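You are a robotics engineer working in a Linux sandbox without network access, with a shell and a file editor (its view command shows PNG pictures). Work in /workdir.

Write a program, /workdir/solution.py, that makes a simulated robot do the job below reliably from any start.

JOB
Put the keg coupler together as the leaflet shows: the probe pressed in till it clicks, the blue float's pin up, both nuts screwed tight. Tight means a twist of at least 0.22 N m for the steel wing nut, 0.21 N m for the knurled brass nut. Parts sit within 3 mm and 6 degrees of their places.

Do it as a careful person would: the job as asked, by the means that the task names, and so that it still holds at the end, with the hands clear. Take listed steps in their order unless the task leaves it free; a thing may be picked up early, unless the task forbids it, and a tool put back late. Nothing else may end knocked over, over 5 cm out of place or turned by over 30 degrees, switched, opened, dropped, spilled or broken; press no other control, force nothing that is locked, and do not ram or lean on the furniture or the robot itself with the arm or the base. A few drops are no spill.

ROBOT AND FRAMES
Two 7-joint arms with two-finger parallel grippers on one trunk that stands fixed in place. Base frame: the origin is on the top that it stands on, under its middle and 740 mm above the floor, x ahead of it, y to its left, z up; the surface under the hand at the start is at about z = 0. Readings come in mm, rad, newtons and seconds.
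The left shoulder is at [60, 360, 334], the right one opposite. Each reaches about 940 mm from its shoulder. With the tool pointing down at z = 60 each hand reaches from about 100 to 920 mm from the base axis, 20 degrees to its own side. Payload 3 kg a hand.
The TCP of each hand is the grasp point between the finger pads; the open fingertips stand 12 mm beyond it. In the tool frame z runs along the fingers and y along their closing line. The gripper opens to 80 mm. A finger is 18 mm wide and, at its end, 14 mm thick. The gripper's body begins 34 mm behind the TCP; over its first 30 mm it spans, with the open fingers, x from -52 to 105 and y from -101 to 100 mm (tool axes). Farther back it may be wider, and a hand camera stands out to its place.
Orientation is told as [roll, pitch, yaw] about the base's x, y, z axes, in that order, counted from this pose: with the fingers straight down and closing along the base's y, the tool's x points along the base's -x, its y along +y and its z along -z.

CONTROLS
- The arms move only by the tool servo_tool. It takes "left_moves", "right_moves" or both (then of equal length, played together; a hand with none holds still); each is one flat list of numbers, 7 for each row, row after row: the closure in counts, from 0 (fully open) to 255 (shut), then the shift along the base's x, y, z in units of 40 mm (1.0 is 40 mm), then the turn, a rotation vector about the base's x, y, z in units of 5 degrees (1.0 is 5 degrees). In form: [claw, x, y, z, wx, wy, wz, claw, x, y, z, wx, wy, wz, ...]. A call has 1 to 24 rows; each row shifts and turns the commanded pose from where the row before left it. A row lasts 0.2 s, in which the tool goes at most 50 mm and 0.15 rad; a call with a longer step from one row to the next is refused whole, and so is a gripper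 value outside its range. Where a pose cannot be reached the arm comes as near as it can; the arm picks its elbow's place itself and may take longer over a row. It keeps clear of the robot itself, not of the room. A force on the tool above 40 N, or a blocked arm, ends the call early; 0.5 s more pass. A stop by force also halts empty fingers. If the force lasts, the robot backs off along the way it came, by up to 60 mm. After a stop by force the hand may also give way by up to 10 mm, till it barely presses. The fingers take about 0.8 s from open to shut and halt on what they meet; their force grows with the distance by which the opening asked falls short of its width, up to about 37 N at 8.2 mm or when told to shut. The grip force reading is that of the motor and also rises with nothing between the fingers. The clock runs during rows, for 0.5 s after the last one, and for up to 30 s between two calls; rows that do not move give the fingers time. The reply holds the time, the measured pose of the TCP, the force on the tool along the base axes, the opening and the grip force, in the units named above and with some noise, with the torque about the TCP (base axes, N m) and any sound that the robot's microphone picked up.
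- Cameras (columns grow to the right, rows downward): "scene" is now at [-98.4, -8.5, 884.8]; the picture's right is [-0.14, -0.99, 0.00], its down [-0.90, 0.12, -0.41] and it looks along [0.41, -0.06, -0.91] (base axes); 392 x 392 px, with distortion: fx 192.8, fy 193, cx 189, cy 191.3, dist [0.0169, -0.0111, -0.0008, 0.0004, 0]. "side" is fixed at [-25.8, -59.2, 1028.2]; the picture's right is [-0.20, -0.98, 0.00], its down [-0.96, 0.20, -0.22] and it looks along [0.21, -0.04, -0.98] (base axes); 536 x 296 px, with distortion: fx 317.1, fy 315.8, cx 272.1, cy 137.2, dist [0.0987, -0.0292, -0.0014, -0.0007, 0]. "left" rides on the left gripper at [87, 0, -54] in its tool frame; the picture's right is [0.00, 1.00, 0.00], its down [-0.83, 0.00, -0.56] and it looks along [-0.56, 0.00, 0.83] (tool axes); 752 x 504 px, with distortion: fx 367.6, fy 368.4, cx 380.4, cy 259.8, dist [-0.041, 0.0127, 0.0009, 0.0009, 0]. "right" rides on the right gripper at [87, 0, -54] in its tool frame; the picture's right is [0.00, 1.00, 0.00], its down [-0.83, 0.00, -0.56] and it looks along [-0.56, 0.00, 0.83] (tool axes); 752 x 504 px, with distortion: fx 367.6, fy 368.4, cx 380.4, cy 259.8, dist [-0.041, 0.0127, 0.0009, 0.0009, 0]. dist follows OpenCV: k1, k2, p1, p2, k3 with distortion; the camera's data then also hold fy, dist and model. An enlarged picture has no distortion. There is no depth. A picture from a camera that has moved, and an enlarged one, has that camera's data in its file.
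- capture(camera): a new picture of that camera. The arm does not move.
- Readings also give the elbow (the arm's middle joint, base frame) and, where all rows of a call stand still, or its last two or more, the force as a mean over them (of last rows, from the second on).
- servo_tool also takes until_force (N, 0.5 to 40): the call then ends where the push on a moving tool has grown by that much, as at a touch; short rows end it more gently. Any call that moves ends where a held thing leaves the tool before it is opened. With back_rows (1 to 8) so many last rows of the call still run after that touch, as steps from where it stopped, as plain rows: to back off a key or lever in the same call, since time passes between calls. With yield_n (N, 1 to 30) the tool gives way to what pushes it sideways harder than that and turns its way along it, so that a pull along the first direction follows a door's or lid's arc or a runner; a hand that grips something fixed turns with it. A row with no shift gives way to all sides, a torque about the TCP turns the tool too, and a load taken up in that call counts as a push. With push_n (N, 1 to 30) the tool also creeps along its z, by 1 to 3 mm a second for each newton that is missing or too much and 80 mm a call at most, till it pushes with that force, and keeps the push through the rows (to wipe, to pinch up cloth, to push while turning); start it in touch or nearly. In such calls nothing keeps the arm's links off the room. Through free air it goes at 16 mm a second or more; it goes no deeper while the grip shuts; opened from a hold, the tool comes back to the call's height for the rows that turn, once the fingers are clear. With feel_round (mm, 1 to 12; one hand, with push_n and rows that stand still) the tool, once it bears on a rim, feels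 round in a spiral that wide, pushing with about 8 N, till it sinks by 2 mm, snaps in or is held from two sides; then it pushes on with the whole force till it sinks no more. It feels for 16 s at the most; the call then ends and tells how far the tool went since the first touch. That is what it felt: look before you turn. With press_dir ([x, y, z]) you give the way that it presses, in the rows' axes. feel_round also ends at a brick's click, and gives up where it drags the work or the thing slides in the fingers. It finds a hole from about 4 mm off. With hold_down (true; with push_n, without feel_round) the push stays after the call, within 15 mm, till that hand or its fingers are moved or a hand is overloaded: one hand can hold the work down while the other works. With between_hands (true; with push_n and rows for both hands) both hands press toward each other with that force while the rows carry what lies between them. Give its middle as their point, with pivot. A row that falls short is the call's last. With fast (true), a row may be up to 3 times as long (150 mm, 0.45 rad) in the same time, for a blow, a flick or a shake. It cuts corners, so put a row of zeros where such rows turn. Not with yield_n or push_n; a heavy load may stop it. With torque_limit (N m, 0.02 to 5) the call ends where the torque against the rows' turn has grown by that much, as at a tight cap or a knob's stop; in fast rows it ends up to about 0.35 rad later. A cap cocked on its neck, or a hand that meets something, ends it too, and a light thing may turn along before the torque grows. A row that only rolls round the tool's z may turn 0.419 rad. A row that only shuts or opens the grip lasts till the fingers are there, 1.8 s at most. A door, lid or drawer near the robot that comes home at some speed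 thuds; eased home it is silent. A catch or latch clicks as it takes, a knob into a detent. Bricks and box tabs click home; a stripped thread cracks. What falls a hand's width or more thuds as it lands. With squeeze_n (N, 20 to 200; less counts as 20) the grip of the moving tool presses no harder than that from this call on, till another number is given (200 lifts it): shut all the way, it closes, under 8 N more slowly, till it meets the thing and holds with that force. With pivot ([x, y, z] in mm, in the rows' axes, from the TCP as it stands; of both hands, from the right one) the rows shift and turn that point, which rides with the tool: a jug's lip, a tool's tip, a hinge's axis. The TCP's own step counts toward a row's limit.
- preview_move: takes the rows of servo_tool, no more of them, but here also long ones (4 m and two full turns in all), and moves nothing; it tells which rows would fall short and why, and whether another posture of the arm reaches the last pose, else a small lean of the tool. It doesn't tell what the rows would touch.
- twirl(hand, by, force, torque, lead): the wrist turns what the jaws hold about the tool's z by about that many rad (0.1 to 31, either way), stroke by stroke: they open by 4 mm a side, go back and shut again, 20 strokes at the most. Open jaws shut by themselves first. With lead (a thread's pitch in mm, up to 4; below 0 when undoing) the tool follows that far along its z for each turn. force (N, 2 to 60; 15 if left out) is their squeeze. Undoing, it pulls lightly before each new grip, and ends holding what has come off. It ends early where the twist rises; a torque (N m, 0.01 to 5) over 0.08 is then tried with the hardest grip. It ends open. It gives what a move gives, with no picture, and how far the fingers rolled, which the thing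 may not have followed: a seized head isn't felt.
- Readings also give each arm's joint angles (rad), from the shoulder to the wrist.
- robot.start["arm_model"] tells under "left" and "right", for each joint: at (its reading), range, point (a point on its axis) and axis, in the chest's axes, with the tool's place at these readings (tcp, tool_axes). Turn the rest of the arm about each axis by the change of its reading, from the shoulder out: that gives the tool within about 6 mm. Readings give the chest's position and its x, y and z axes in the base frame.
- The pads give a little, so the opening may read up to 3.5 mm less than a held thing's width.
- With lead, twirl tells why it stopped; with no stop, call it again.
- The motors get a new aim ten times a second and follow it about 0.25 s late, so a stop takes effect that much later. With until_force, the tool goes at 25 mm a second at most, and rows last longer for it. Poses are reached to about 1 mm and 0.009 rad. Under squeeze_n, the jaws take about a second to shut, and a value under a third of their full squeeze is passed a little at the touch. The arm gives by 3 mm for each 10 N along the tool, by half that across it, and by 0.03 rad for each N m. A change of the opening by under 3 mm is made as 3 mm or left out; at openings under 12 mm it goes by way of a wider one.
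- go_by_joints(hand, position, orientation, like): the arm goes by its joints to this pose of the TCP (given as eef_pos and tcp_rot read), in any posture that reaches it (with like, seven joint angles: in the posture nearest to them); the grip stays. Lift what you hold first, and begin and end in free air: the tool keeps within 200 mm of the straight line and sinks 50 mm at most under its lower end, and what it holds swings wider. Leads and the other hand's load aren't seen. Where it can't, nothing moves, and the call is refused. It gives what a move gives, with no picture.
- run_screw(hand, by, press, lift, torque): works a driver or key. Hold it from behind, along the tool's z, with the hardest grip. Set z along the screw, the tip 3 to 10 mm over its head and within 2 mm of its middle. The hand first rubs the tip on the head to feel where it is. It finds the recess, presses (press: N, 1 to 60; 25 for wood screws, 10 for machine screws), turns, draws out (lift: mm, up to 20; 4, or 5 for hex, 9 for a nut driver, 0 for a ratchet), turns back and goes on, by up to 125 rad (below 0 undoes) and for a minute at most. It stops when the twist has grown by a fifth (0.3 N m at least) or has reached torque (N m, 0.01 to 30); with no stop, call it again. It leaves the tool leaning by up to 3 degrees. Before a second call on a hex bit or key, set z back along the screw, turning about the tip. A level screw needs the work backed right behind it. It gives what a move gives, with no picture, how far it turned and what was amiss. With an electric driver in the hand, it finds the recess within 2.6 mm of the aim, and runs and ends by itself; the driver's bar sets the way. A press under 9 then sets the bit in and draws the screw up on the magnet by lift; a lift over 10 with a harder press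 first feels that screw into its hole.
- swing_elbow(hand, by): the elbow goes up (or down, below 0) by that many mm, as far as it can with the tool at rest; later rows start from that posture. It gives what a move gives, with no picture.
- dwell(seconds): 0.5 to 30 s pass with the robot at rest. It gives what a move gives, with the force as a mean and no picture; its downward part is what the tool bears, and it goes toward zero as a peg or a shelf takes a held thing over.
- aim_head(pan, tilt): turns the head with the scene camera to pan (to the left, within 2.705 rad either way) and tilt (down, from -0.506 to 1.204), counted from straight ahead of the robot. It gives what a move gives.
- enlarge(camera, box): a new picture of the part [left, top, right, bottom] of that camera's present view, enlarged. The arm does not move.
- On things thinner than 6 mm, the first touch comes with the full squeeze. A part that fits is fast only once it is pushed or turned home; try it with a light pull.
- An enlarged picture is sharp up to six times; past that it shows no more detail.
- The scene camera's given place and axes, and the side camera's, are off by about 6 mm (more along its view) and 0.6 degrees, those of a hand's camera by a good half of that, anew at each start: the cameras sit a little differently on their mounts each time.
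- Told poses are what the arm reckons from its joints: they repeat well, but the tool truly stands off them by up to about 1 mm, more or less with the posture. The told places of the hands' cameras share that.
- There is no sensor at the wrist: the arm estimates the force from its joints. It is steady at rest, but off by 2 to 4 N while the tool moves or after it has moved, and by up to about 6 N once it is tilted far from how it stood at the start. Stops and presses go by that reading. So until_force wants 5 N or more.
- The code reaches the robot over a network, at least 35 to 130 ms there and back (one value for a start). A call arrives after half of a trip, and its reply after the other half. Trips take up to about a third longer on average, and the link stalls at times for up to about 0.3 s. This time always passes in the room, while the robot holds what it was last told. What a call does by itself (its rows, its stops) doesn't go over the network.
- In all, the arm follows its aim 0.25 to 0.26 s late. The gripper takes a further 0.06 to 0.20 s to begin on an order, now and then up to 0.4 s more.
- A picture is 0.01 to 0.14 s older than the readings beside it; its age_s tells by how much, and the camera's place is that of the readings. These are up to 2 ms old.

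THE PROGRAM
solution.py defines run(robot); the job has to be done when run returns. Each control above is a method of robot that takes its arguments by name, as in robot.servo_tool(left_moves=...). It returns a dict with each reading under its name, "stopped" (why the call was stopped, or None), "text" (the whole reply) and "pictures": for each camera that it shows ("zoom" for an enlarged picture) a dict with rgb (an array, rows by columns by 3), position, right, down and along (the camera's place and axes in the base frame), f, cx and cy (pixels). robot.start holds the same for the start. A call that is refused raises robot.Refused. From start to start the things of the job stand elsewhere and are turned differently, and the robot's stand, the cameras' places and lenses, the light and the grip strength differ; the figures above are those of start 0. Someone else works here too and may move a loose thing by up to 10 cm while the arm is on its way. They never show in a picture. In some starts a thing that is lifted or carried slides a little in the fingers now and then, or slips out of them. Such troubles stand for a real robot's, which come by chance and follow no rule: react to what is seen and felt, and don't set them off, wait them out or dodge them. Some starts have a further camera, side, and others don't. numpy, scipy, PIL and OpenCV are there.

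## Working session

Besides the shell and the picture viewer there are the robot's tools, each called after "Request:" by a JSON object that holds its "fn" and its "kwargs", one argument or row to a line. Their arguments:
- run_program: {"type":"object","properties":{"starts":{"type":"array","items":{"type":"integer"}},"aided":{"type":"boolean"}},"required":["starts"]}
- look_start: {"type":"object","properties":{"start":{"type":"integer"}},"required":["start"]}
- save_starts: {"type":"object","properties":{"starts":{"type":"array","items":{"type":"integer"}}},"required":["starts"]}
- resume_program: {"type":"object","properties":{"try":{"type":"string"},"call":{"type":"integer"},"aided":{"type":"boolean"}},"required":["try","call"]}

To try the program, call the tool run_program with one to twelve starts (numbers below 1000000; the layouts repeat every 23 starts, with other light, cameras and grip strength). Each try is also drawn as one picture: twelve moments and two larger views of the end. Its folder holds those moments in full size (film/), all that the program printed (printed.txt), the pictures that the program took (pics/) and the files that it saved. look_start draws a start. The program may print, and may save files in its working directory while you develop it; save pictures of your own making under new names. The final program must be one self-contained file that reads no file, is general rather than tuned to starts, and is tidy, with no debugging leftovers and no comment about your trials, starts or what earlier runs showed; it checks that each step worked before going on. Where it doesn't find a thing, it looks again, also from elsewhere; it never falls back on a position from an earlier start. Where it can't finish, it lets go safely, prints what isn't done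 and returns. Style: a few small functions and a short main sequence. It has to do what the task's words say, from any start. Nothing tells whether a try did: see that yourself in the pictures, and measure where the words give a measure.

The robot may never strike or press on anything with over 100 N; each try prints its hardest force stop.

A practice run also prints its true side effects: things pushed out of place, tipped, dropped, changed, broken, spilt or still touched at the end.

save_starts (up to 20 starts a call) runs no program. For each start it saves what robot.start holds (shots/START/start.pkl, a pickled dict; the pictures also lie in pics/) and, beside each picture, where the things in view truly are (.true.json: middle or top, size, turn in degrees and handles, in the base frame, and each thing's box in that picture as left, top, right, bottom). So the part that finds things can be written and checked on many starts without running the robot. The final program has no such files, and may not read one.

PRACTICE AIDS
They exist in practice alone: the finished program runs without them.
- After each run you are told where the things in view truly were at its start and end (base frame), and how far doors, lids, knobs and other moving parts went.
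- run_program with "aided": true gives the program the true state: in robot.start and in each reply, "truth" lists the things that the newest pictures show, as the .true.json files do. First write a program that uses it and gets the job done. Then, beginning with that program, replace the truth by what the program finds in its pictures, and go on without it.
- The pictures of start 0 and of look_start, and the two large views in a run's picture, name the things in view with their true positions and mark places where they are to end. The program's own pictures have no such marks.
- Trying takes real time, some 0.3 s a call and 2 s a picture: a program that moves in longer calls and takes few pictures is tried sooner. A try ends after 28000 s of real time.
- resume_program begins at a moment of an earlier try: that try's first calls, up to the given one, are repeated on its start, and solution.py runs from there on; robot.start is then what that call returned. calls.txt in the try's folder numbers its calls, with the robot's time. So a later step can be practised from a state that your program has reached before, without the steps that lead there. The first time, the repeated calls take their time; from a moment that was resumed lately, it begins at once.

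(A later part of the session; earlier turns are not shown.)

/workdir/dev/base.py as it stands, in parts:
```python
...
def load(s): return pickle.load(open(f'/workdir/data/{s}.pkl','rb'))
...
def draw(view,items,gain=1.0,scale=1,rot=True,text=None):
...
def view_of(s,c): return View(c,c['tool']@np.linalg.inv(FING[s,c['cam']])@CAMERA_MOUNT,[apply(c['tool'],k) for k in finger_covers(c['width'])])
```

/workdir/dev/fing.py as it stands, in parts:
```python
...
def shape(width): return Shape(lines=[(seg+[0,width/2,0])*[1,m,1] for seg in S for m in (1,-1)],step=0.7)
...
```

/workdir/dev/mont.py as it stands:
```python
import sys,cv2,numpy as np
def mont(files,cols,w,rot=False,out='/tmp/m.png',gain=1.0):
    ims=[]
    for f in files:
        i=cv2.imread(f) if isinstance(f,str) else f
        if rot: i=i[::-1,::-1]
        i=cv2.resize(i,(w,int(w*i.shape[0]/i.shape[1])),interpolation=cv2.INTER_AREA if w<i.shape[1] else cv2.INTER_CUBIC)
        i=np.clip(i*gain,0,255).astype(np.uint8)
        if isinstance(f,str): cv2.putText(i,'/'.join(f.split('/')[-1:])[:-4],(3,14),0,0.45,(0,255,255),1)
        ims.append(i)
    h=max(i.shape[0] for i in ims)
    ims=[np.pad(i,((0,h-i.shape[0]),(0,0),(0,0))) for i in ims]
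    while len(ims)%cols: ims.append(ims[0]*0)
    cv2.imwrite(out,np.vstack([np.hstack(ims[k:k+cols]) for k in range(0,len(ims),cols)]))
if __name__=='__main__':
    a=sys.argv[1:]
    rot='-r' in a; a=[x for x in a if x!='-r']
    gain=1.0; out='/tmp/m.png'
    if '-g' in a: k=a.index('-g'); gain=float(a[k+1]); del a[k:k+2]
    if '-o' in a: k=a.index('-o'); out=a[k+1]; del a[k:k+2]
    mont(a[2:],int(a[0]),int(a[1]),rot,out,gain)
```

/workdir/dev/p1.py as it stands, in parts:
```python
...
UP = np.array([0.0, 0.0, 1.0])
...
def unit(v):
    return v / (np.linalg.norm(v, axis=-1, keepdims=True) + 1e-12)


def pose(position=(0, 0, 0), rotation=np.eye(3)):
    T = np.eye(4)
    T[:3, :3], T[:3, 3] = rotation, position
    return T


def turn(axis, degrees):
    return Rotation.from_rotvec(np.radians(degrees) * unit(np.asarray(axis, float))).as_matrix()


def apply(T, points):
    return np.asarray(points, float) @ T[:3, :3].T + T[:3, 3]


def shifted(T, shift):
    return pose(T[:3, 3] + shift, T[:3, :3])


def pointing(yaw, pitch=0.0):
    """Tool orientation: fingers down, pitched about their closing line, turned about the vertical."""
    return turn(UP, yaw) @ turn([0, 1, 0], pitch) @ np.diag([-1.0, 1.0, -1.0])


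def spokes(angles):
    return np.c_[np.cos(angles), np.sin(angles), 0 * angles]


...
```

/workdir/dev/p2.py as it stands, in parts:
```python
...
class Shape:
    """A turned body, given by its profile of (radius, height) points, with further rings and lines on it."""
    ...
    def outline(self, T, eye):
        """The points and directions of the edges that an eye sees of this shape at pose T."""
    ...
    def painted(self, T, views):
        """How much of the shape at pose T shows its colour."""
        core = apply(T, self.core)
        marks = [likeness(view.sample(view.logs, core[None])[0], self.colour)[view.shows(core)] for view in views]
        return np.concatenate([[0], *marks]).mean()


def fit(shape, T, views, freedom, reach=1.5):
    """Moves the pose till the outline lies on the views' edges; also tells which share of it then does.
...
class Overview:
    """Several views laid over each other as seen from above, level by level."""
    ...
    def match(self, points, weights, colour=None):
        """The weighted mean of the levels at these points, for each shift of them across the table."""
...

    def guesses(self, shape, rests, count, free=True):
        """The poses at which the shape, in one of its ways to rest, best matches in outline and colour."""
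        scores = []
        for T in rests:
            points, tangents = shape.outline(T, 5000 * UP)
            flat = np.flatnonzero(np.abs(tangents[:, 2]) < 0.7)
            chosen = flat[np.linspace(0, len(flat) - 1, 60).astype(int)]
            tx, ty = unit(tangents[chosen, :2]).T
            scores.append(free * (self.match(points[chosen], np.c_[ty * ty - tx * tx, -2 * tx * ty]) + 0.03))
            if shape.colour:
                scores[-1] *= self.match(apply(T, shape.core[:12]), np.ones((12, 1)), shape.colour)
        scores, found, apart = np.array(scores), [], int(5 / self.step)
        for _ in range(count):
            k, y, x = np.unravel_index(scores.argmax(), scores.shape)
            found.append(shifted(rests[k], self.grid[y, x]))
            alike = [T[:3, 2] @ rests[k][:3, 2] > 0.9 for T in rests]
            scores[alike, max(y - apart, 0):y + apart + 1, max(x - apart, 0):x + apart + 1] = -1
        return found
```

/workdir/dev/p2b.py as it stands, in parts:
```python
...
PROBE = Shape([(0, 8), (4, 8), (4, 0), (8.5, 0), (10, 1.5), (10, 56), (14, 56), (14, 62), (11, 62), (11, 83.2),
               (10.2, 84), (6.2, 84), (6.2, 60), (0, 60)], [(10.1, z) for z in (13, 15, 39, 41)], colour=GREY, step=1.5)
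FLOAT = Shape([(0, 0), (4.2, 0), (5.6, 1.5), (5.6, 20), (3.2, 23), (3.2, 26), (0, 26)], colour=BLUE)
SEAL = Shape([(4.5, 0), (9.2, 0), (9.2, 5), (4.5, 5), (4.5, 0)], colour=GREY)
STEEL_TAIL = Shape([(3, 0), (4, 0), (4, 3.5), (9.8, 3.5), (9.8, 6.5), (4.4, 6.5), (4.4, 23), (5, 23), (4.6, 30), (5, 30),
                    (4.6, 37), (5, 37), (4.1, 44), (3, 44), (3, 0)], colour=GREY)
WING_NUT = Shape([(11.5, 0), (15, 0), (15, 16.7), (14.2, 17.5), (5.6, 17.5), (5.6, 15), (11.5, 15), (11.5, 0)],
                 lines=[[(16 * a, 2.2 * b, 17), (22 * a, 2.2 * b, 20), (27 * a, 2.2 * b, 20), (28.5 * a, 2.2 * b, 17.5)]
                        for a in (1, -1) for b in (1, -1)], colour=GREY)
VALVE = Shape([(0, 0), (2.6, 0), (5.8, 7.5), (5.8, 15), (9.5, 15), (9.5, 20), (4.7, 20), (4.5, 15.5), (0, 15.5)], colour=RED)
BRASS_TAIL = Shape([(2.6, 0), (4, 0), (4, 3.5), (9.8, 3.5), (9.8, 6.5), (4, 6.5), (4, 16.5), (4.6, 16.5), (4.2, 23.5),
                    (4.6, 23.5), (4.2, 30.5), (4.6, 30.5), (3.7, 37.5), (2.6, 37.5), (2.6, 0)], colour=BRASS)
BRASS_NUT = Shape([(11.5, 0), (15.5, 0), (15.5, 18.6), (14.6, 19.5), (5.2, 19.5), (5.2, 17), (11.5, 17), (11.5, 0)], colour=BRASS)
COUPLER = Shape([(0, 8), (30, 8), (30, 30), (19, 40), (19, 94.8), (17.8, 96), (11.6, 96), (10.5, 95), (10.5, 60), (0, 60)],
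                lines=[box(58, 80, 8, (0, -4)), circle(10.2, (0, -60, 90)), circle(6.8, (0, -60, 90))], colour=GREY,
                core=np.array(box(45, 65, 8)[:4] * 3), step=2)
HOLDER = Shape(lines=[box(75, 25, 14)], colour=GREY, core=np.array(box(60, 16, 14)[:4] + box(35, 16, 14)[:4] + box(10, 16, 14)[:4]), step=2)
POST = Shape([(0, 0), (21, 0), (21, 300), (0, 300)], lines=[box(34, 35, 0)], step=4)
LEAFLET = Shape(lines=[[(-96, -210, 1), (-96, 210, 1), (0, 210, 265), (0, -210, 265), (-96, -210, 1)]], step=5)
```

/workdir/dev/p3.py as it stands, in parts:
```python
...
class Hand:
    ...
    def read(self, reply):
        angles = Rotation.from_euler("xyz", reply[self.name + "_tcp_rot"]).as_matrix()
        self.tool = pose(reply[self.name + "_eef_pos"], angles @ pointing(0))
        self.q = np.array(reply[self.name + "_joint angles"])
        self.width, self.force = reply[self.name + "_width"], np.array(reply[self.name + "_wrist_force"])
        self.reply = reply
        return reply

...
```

View /tmp/m1.png

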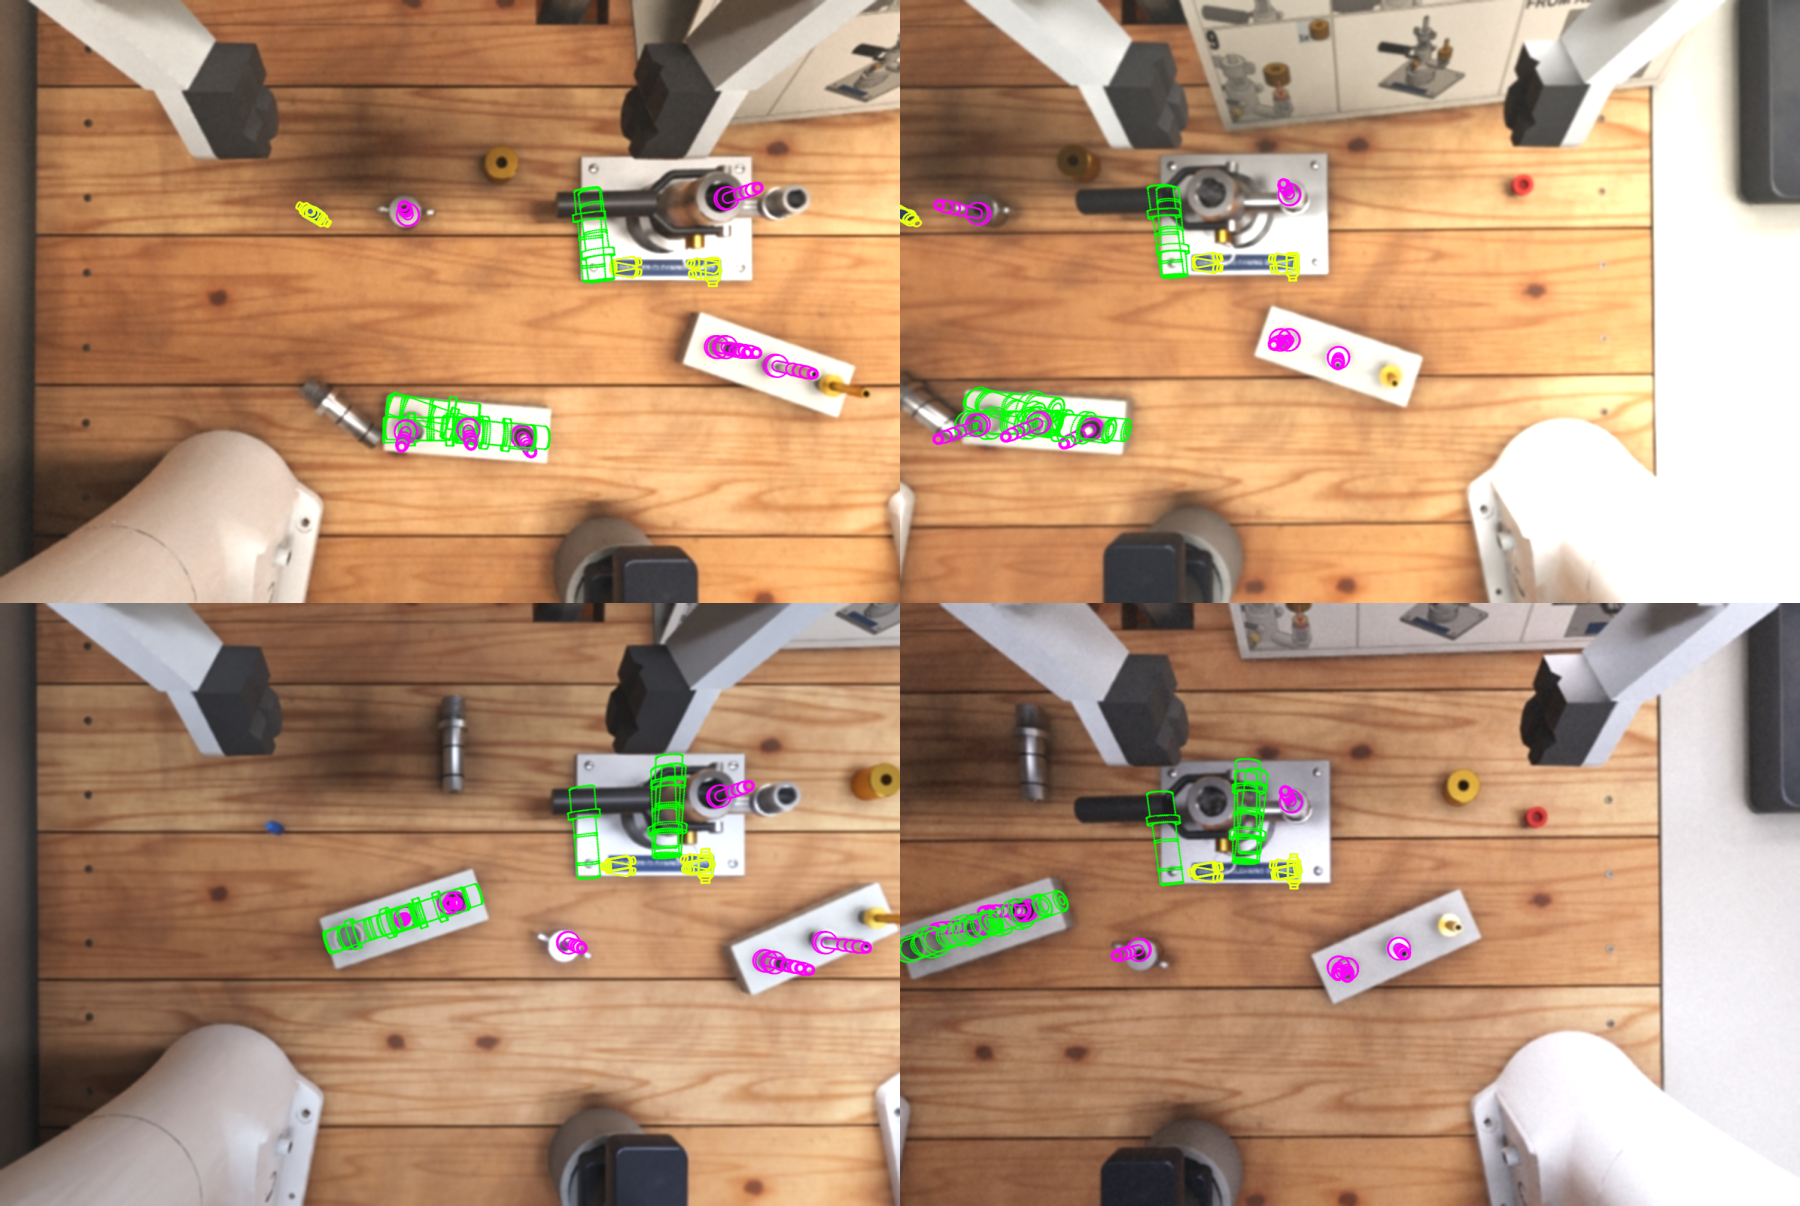

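```bash
cd /workdir; python3 - <<'E'
s=open('/workdir/dev/p2.py').read()
a=s.index("    def guesses("); 
s=s[:a]+'''    def guesses(self, shape, rests, count, free=True):
        """The poses at which the shape, in one of its ways to rest, best matches in outline and colour."""
        scores = []
        for T in rests:
            points, tangents = shape.outline(T, 5000 * UP)
            flat = np.flatnonzero(np.abs(tangents[:, 2]) < 0.95)
            chosen = flat[np.linspace(0, len(flat) - 1, 60).astype(int)]
            tx, ty = unit(tangents[chosen, :2]).T
            scores.append(free * (self.match(points[chosen], np.c_[ty * ty - tx * tx, -2 * tx * ty]) + 0.03))
            if shape.colour:
                ways, middle = spokes(np.arange(12) * np.pi / 6), shape.middle(T)
                rim = points[(points @ ways.T).argmax(0)] * [1, 1, 0] + 7 * ways + middle[2] * UP
                scores[-1] *= self.match(np.vstack([apply(T, shape.core[:12]), rim]),
                                         np.repeat([[1], [-0.7]], 12, 0), shape.colour)
        scores, found, apart = np.array(scores), [], int(max(10, shape.length / 5, shape.radius) / self.step)
        for _ in range(count):
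            k, y, x = np.unravel_index(scores.argmax(), scores.shape)
            found.append(shifted(rests[k], self.grid[y, x]))
            alike = [T[:3, 2] @ rests[k][:3, 2] > 0.8 for T in rests]
            scores[alike, max(y - apart, 0):y + apart + 1, max(x - apart, 0):x + apart + 1] = -1
        return found
'''
open('/workdir/dev/p2.py','w').write(s)
E
cat > /tmp/a.py <<'E'
exec(open('/workdir/dev/base.py').read())
def stand(z,yaws=(0,)): return [pose([0,0,z],turn(UP,a)) for a in yaws]
def lying(sh,tilt,z,n): return [pose([0,0,z],turn(UP,a)@turn([0,1,0],tilt))@pose(-sh.length/2*UP) for a in np.arange(n)*360/n]
P={'steel probe':(PROBE,lying(PROBE,86,14,48)),'blue check float':(FLOAT,stand(0)+lying(FLOAT,90,5.6,12)),
'steel wing nut':(WING_NUT,stand(0,range(0,180,15))),'red gas valve':(VALVE,stand(0)+stand(8)+[pose([0,0,20],turn([1,0,0],180))]),'knurled brass nut':(BRASS_NUT,stand(0)),
'black seal':(SEAL,25),'steel hose tail':(STEEL_TAIL,21),'brass hose tail':(BRASS_TAIL,21)}
F=np.diag([3,3,2,.02,.02,.1]); FLAT=np.diag([5,5,0.5,0,0,.1])
out={}; ims=[]
def best(O,sh,rests,n,free=True,reach=3): return sorted([fit(sh,T,O.views,FLAT,reach) for T in O.guesses(sh,rests,n,free)],key=lambda g:-g[1])
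def local(O,T): return np.abs(apply(np.linalg.inv(T),O.grid))
for s in map(int,sys.argv[1:]):
    d=load(s); t0=time.time()
    vs=[view_of(s,c) for c in d['log'] if c['tag'] in('ahead','down')]
    O=Overview(vs,(-20,-430),(760,400),2.5); line=[]; items=[]
    C=best(O,COUPLER,stand(0,range(0,360,4)),3); Lf=best(O,LEAFLET,stand(0,np.arange(-24,25,1.5)),5,reach=6); Po=best(O,POST,stand(0),8,local(O,Lf[0][0])[...,1]>215,reach=4)
    H=best(O,HOLDER,stand(0,range(0,180,4)),8); H=[H[0]]+[h for h in H if np.linalg.norm(h[0][:3,3]-H[0][0][:3,3])>45]
    tr=d['truth']; err=lambda T,n:round(np.linalg.norm((T[:3,3]-tr[n]['centre'])[:2]))
    line.append('C %.2f L %.2f e%d P %.2f/%.2f %s H %.2f %.2f/%.2f e%s'%(C[0][1],Lf[0][1],err(Lf[0][0],'leaflet'),Po[0][1],max([p[1] for p in Po if np.linalg.norm(p[0][:3,3]-Po[0][0][:3,3])>15],default=0),Po[0][0][:2,3].round(),H[0][1],H[1][1],max([h[1] for h in H[1:] if np.linalg.norm(h[0][:3,3]-H[1][0][:3,3])>45],default=0),[min(err(h[0],n) for h in H[:2]) for n in ('gas parts holder','beer parts holder')]))
    items=[(COUPLER,C[0][0]),(LEAFLET,Lf[0][0]),(POST,Po[0][0]),(HOLDER,H[0][0]),(HOLDER,H[1][0])]; t1=time.time()
    O=Overview(vs,(-20,-430),(580,400),1.5)
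    free=~(local(O,Lf[0][0])<[105,215,99]).all(-1)&~(local(O,C[0][0])<[30,30,99]).all(-1)
    for h,_ in H[:2]: free&=~(local(O,h)<[78,28,99]).all(-1)
    for n,(sh,rests) in P.items():
        G=O.guesses(sh,rests,8,free) if type(rests) is list else [h@pose([x,0,rests]) for h,_ in H[:2] for x in (-50,0,50)]
        G=[fit(sh,T,vs,F,2) for T in G]; G=[(T,a,sh.painted(T,vs)) for T,a in G]
        tr=np.array(d['truth'][n]['centre'])
        mids=[sh.middle(T) for T,_,_ in G]
        good=[k for k,m in enumerate(mids) if np.linalg.norm((m-tr)[:2])<4]
        bad=[k for k,m in enumerate(mids) if not good or np.linalg.norm(m-mids[good[0]])>10]
        sc=lambda k:G[k][1]*G[k][2]**0.5
        if good:
            k=max(good,key=sc); out[s,n]=G[k][0]; items.append((sh,G[k][0]))
            line.append('%s#%d %d/%d%s'%(n.split()[-1][:2],good[0],100*sc(k),100*max([sc(j) for j in bad],default=0),'!'*int(sc(k)<max([sc(j) for j in bad],default=0))))
        else: line.append(n.split()[-1][:4]+' MISS')
    print(s,round(t1-t0),round(time.time()-t1),' '.join(line),flush=True)
    ims.append(draw(vs[0],items,1.2,2))
mont(ims[:4],2,900,out='/tmp/m%s.png'%sys.argv[1])
E
export OMP_NUM_THREADS=1; (python3 /tmp/a.py $(seq 1 11) 0 > /tmp/o1 & python3 /tmp/a.py $(seq 12 22) > /tmp/o2; wait); cat /tmp/o1 /tmp/o2
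```

```text
1 5 9 C 0.56 L 0.46 e24 P 0.46/0.26 [549.  32.] H 0.84 0.83/0.00 e[1, 1] prob MISS fl#0 56/30 nu#0 54/30 va#0 66/21 nu#0 51/16 se#3 68/47 ta#1 52/32 ta#0 53/8
2 4 10 C 0.53 L 0.50 e10 P 0.51/0.27 [549.  28.] H 0.86 0.80/0.00 e[1, 0] prob MISS fl#0 47/36 nu#0 43/28 va#0 72/23 nu#0 65/16 se#0 68/55 ta#4 52/37 ta#3 40/3
3 5 8 C 0.54 L 0.47 e4 P 0.45/0.27 [549.  30.] H 0.88 0.62/0.00 e[2, 1] prob MISS fl#0 44/26 nu#0 49/31 va#0 59/19 nu#0 51/15 se#3 59/59 ta#1 58/36 ta#0 49/8
4 5 9 C 0.53 L 0.54 e4 P 0.53/0.21 [600.  31.] H 0.88 0.85/0.00 e[0, 1] prob MISS fl#0 42/35 nu#0 52/25 va#0 49/17 nu#0 53/12 se#0 69/41 ta#4 49/35 ta#3 49/4
5 4 9 C 0.56 L 0.55 e7 P 0.54/0.27 [549.  31.] H 0.95 0.89/0.00 e[0, 0] pr#1 47/22 fl#0 57/44 nu#0 45/29 va#0 69/7 nu#0 62/18 se#0 73/46 ta#4 55/37 ta#3 56/4
6 6 9 C 0.55 L 0.56 e28 P 0.53/0.22 [549.  31.] H 0.84 0.75/0.00 e[1, 1] pr#4 31/24 fl#0 49/33 nu#0 50/27 va#0 35/27 nu#0 58/15 se#0 66/44 ta#4 41/30 ta#3 42/5
7 6 12 C 0.52 L 0.55 e3 P 0.53/0.28 [550.  31.] H 0.82 0.79/0.00 e[0, 1] pr#7 37/24 fl#0 56/40 nu#0 49/28 va#0 74/22 nu#0 54/14 se#0 70/51 ta#4 57/32 ta#3 57/4
8 5 11 C 0.54 L 0.56 e9 P 0.50/0.28 [549.  28.] H 0.90 0.86/0.00 e[1, 1] pr#1 34/21 fl#0 53/36 nu#0 53/29 va#0 63/27 nu#0 64/16 se#0 71/40 ta#4 52/36 ta#3 58/4
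9 5 8 C 0.51 L 0.55 e415 P 0.22/0.20 [ 357. -105.] H 0.83 0.78/0.00 e[1, 1] prob MISS fl#0 42/31 nu#0 34/26 va#0 66/15 nu#0 50/15 se#0 72/51 ta#4 53/38 ta#3 53/5
10 4 9 C 0.52 L 0.52 e2 P 0.50/0.25 [549.  32.] H 0.88 0.80/0.00 e[0, 2] pr#2 35/22 fl#0 48/40 nu#0 46/26 va#0 69/27 nu#0 62/14 se#3 67/46 ta#1 54/33 ta#0 54/4
11 5 8 C 0.52 L 0.47 e12 P 0.51/0.24 [550.  31.] H 0.87 0.81/0.00 e[1, 2] prob MISS fl#0 47/26 nu#0 41/28 va#0 66/9 nu#0 54/18 se#0 70/42 ta#4 38/33 ta#3 45/7
0 4 8 C 0.52 L 0.45 e415 P 0.23/0.23 [355. -99.] H 0.84 0.77/0.00 e[1, 1] prob MISS fl#0 50/43 nut MISS va#0 51/39 nu#0 40/12 se#3 65/53 ta#1 58/42 ta#0 46/2
12 5 9 C 0.53 L 0.48 e9 P 0.49/0.25 [550.  28.] H 0.88 0.80/0.00 e[1, 1] prob MISS fl#0 53/33 nu#0 45/27 va#0 70/24 nu#0 54/17 se#0 74/44 ta#4 46/39 ta#3 49/7
13 4 10 C 0.53 L 0.58 e6 P 0.53/0.22 [599.  32.] H 0.84 0.70/0.00 e[1, 1] prob MISS fl#0 50/36 nu#0 55/25 va#0 67/18 nu#0 47/10 se#3 63/42 ta#1 57/35 ta#0 46/6
14 4 8 C 0.51 L 0.46 e14 P 0.46/0.25 [550.  28.] H 0.80 0.77/0.00 e[1, 2] pr#5 26/20 fl#5 46/41 nu#0 51/20 va#0 67/68! nu#0 59/14 se#3 57/43 ta#1 51/30 ta#0 36/3
15 5 9 C 0.54 L 0.49 e34 P 0.49/0.24 [550.  31.] H 0.83 0.82/0.00 e[1, 1] pr#3 42/22 fl#0 50/33 nu#0 48/33 va#0 60/34 nu#0 61/13 se#3 65/52 ta#1 60/36 ta#0 52/6
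16 4 8 C 0.51 L 0.49 e9 P 0.47/0.27 [549.  28.] H 0.83 0.78/0.00 e[1, 1] pr#1 43/23 fl#0 48/33 nu#0 48/27 va#0 56/33 nu#0 51/15 se#3 66/44 ta#1 47/41 ta#0 53/4
17 5 9 C 0.49 L 0.44 e402 P 0.20/0.19 [ 66. 235.] H 0.69 0.60/0.00 e[2, 1] prob MISS fl#0 45/23 nut MISS valv MISS nu#0 54/11 se#0 67/45 ta#4 37/39! ta#3 45/4
18 5 10 C 0.55 L 0.52 e10 P 0.48/0.27 [550.  28.] H 0.91 0.81/0.00 e[1, 1] prob MISS fl#0 53/31 nu#0 47/29 va#0 67/45 nu#0 62/17 se#0 74/49 ta#4 56/40 ta#3 51/6
19 4 12 C 0.55 L 0.49 e24 P 0.46/0.24 [549.  29.] H 0.80 0.73/0.00 e[1, 0] prob MISS fl#0 47/30 nu#0 48/30 va#0 65/21 nu#0 59/16 se#0 69/43 ta#4 39/32 ta#3 47/6
20 4 10 C 0.55 L 0.57 e9 P 0.52/0.27 [549.  31.] H 0.85 0.82/0.00 e[1, 1] pr#3 39/25 fl#0 44/28 nu#0 46/28 va#0 69/23 nu#0 55/17 se#3 71/45 ta#1 42/36 ta#0 53/7
21 4 8 C 0.49 L 0.42 e9 P 0.51/0.27 [550.  30.] H 0.82 0.65/0.00 e[1, 1] prob MISS fl#0 50/32 nu#0 48/28 va#0 63/39 nu#0 61/19 se#3 65/59 ta#1 63/29 ta#0 55/5
22 4 8 C 0.52 L 0.45 e8 P 0.48/0.24 [598.  29.] H 0.86 0.81/0.00 e[1, 2] pr#5 41/24 fl#0 47/38 nu#0 37/27 va#0 62/22 nu#0 53/11 se#3 65/48 ta#1 52/30 ta#0 56/7
```

View /tmp/m1.png

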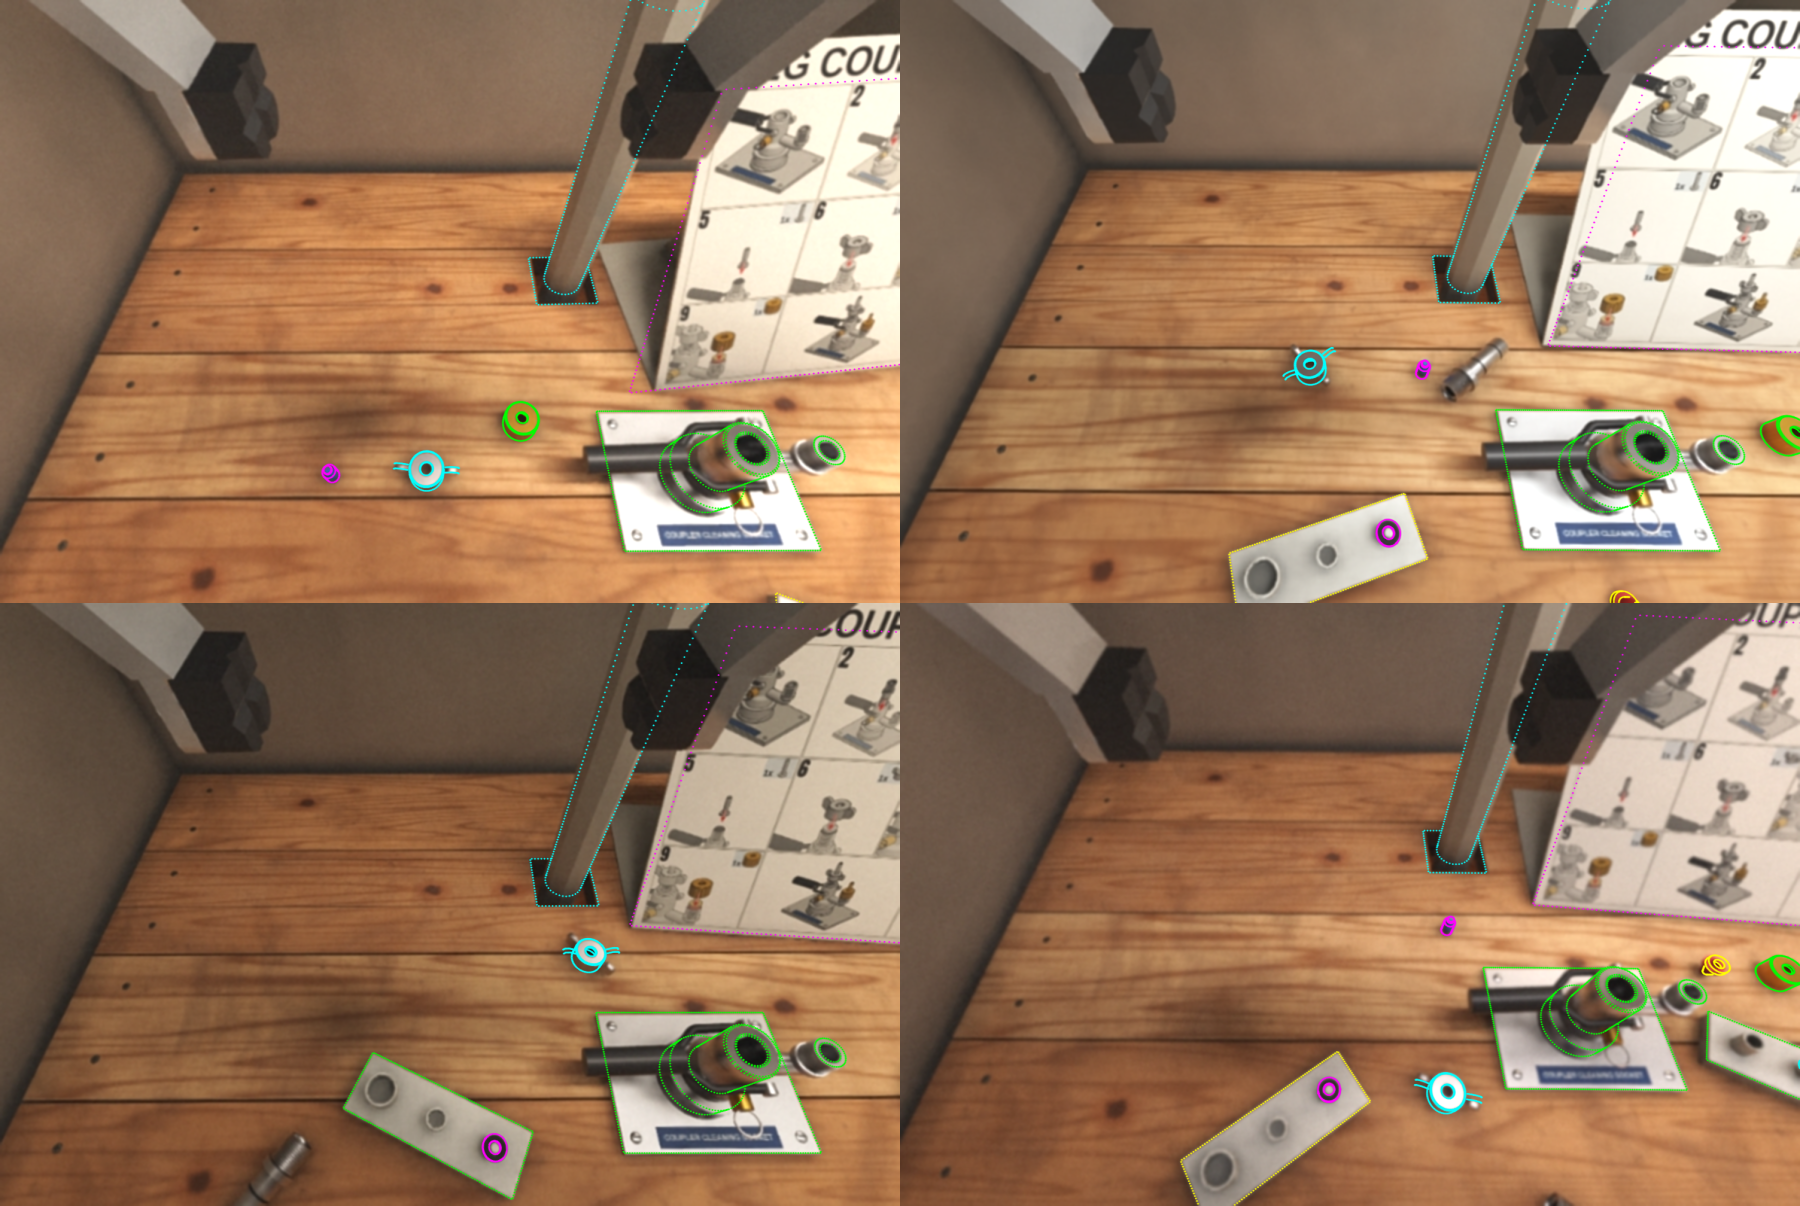

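```bash
cd /workdir; cat > /tmp/d.py <<'E'
exec(open('/workdir/dev/base.py').read())
PO=pickle.load(open('/workdir/data/poses.pkl','rb'))
log=pickle.load(open('/workdir/runs/007_start0/log.pkl','rb'))
def V(i):
    c=log[i]; s=c['state']; tool=pose(s['left_eef_pos'],Rotation.from_euler('xyz',s['left_tcp_rot']).as_matrix()@pointing(0))
    return view_of(0,dict(c,tool=tool,width=80))
BORE=Shape([(0,85),(19,85),(19,94.8),(17.8,96),(11.6,96),(10.5,95),(10.5,86),(0,86)])
PORT=Shape([(0,63),(12.6,63),(12.6,70),(11,70),(11,89),(10.2,90),(7.4,90),(6.3,89),(6.3,70),(0,70)])
J=[('steel probe',PROBE,(15,24)),('knurled brass nut',BRASS_NUT,(16,25)),('steel wing nut',WING_NUT,(26,27)),('steel hose tail',STEEL_TAIL,(28,34)),('brass hose tail',BRASS_TAIL,(29,35)),('red gas valve',VALVE,(30,32)),('blue check float',FLOAT,(36,38)),('black seal',SEAL,(37,40)),(pose([330,-50,0]),BORE,(13,18)),(pose([330,-110,0]),PORT,(14,19))]
ims=[]
for n,sh,idx in J:
    for i in idx:
        v=V(i); T=PO[0,n] if type(n) is str else n
        if n is J[2][0]: T=pose(T[:3,3],turn(UP,2))
        T,a=fit(sh,T,[v],np.diag([2,2,1,.02,.02,.1]),2); T,a=fit(sh,T,[v],np.diag([2,2,1,.02,.02,.1]),.5)
        print(i,T[:3,3],T[:3,2].round(3),round(a,2)); ims.append(draw(v,[(sh,T)],1.2,text=str(i)))
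mont(ims[:12],3,660,out='/tmp/m1.png'); mont(ims[12:],3,660,out='/tmp/m2.png')
E
OMP_NUM_THREADS=1 python3 /tmp/d.py
```

```text
15 [275.98 -72.51  17.91] [-0.18 -0.98  0.06] 0.68
24 [276.04 -72.48  19.07] [-0.17 -0.98  0.05] 0.61
16 [ 237.3  -128.46    0.09] [-0. -0.  1.] 0.77
25 [ 237.46 -128.38    0.5 ] [0. 0. 1.] 0.86
26 [469.27  34.79   0.31] [ 0.01 -0.01  1.  ] 0.53
27 [469.34  34.58   0.64] [-0.01  0.    1.  ] 0.57
28 [ 235.37 -261.04   21.76] [0.01 0.01 1.  ] 0.65
34 [ 236.03 -261.42   21.26] [-0.    0.01  1.  ] 0.71
29 [ 226.42 -312.16   20.16] [0.02 0.02 1.  ] 0.61
35 [ 228.58 -312.32   19.61] [-0.01  0.02  1.  ] 0.71
30 [ 135.62 -186.47    0.81] [ 0. -0.  1.] 0.67
32 [ 135.78 -186.82    0.43] [ 0. -0.  1.] 0.66
36 [149.48 154.66   0.17] [ 0.01 -0.01  1.  ] 0.56
38 [149.55 154.54   0.33] [ 0.01 -0.01  1.  ] 0.57
37 [262.99 146.97  24.22] [-0.01  0.02  1.  ] 0.52
40 [263.05 147.01  24.24] [-0.    0.02  1.  ] 0.52
13 [329.82 -49.92  -0.04] [ 0.01 -0.01  1.  ] 0.43
18 [329.08 -50.72  -0.23] [0.01 0.01 1.  ] 0.53
14 [ 329.58 -110.59    0.22] [0. 0. 1.] 0.44
19 [ 329.93 -113.13   -0.01] [-0.    0.03  1.  ] 0.62
```

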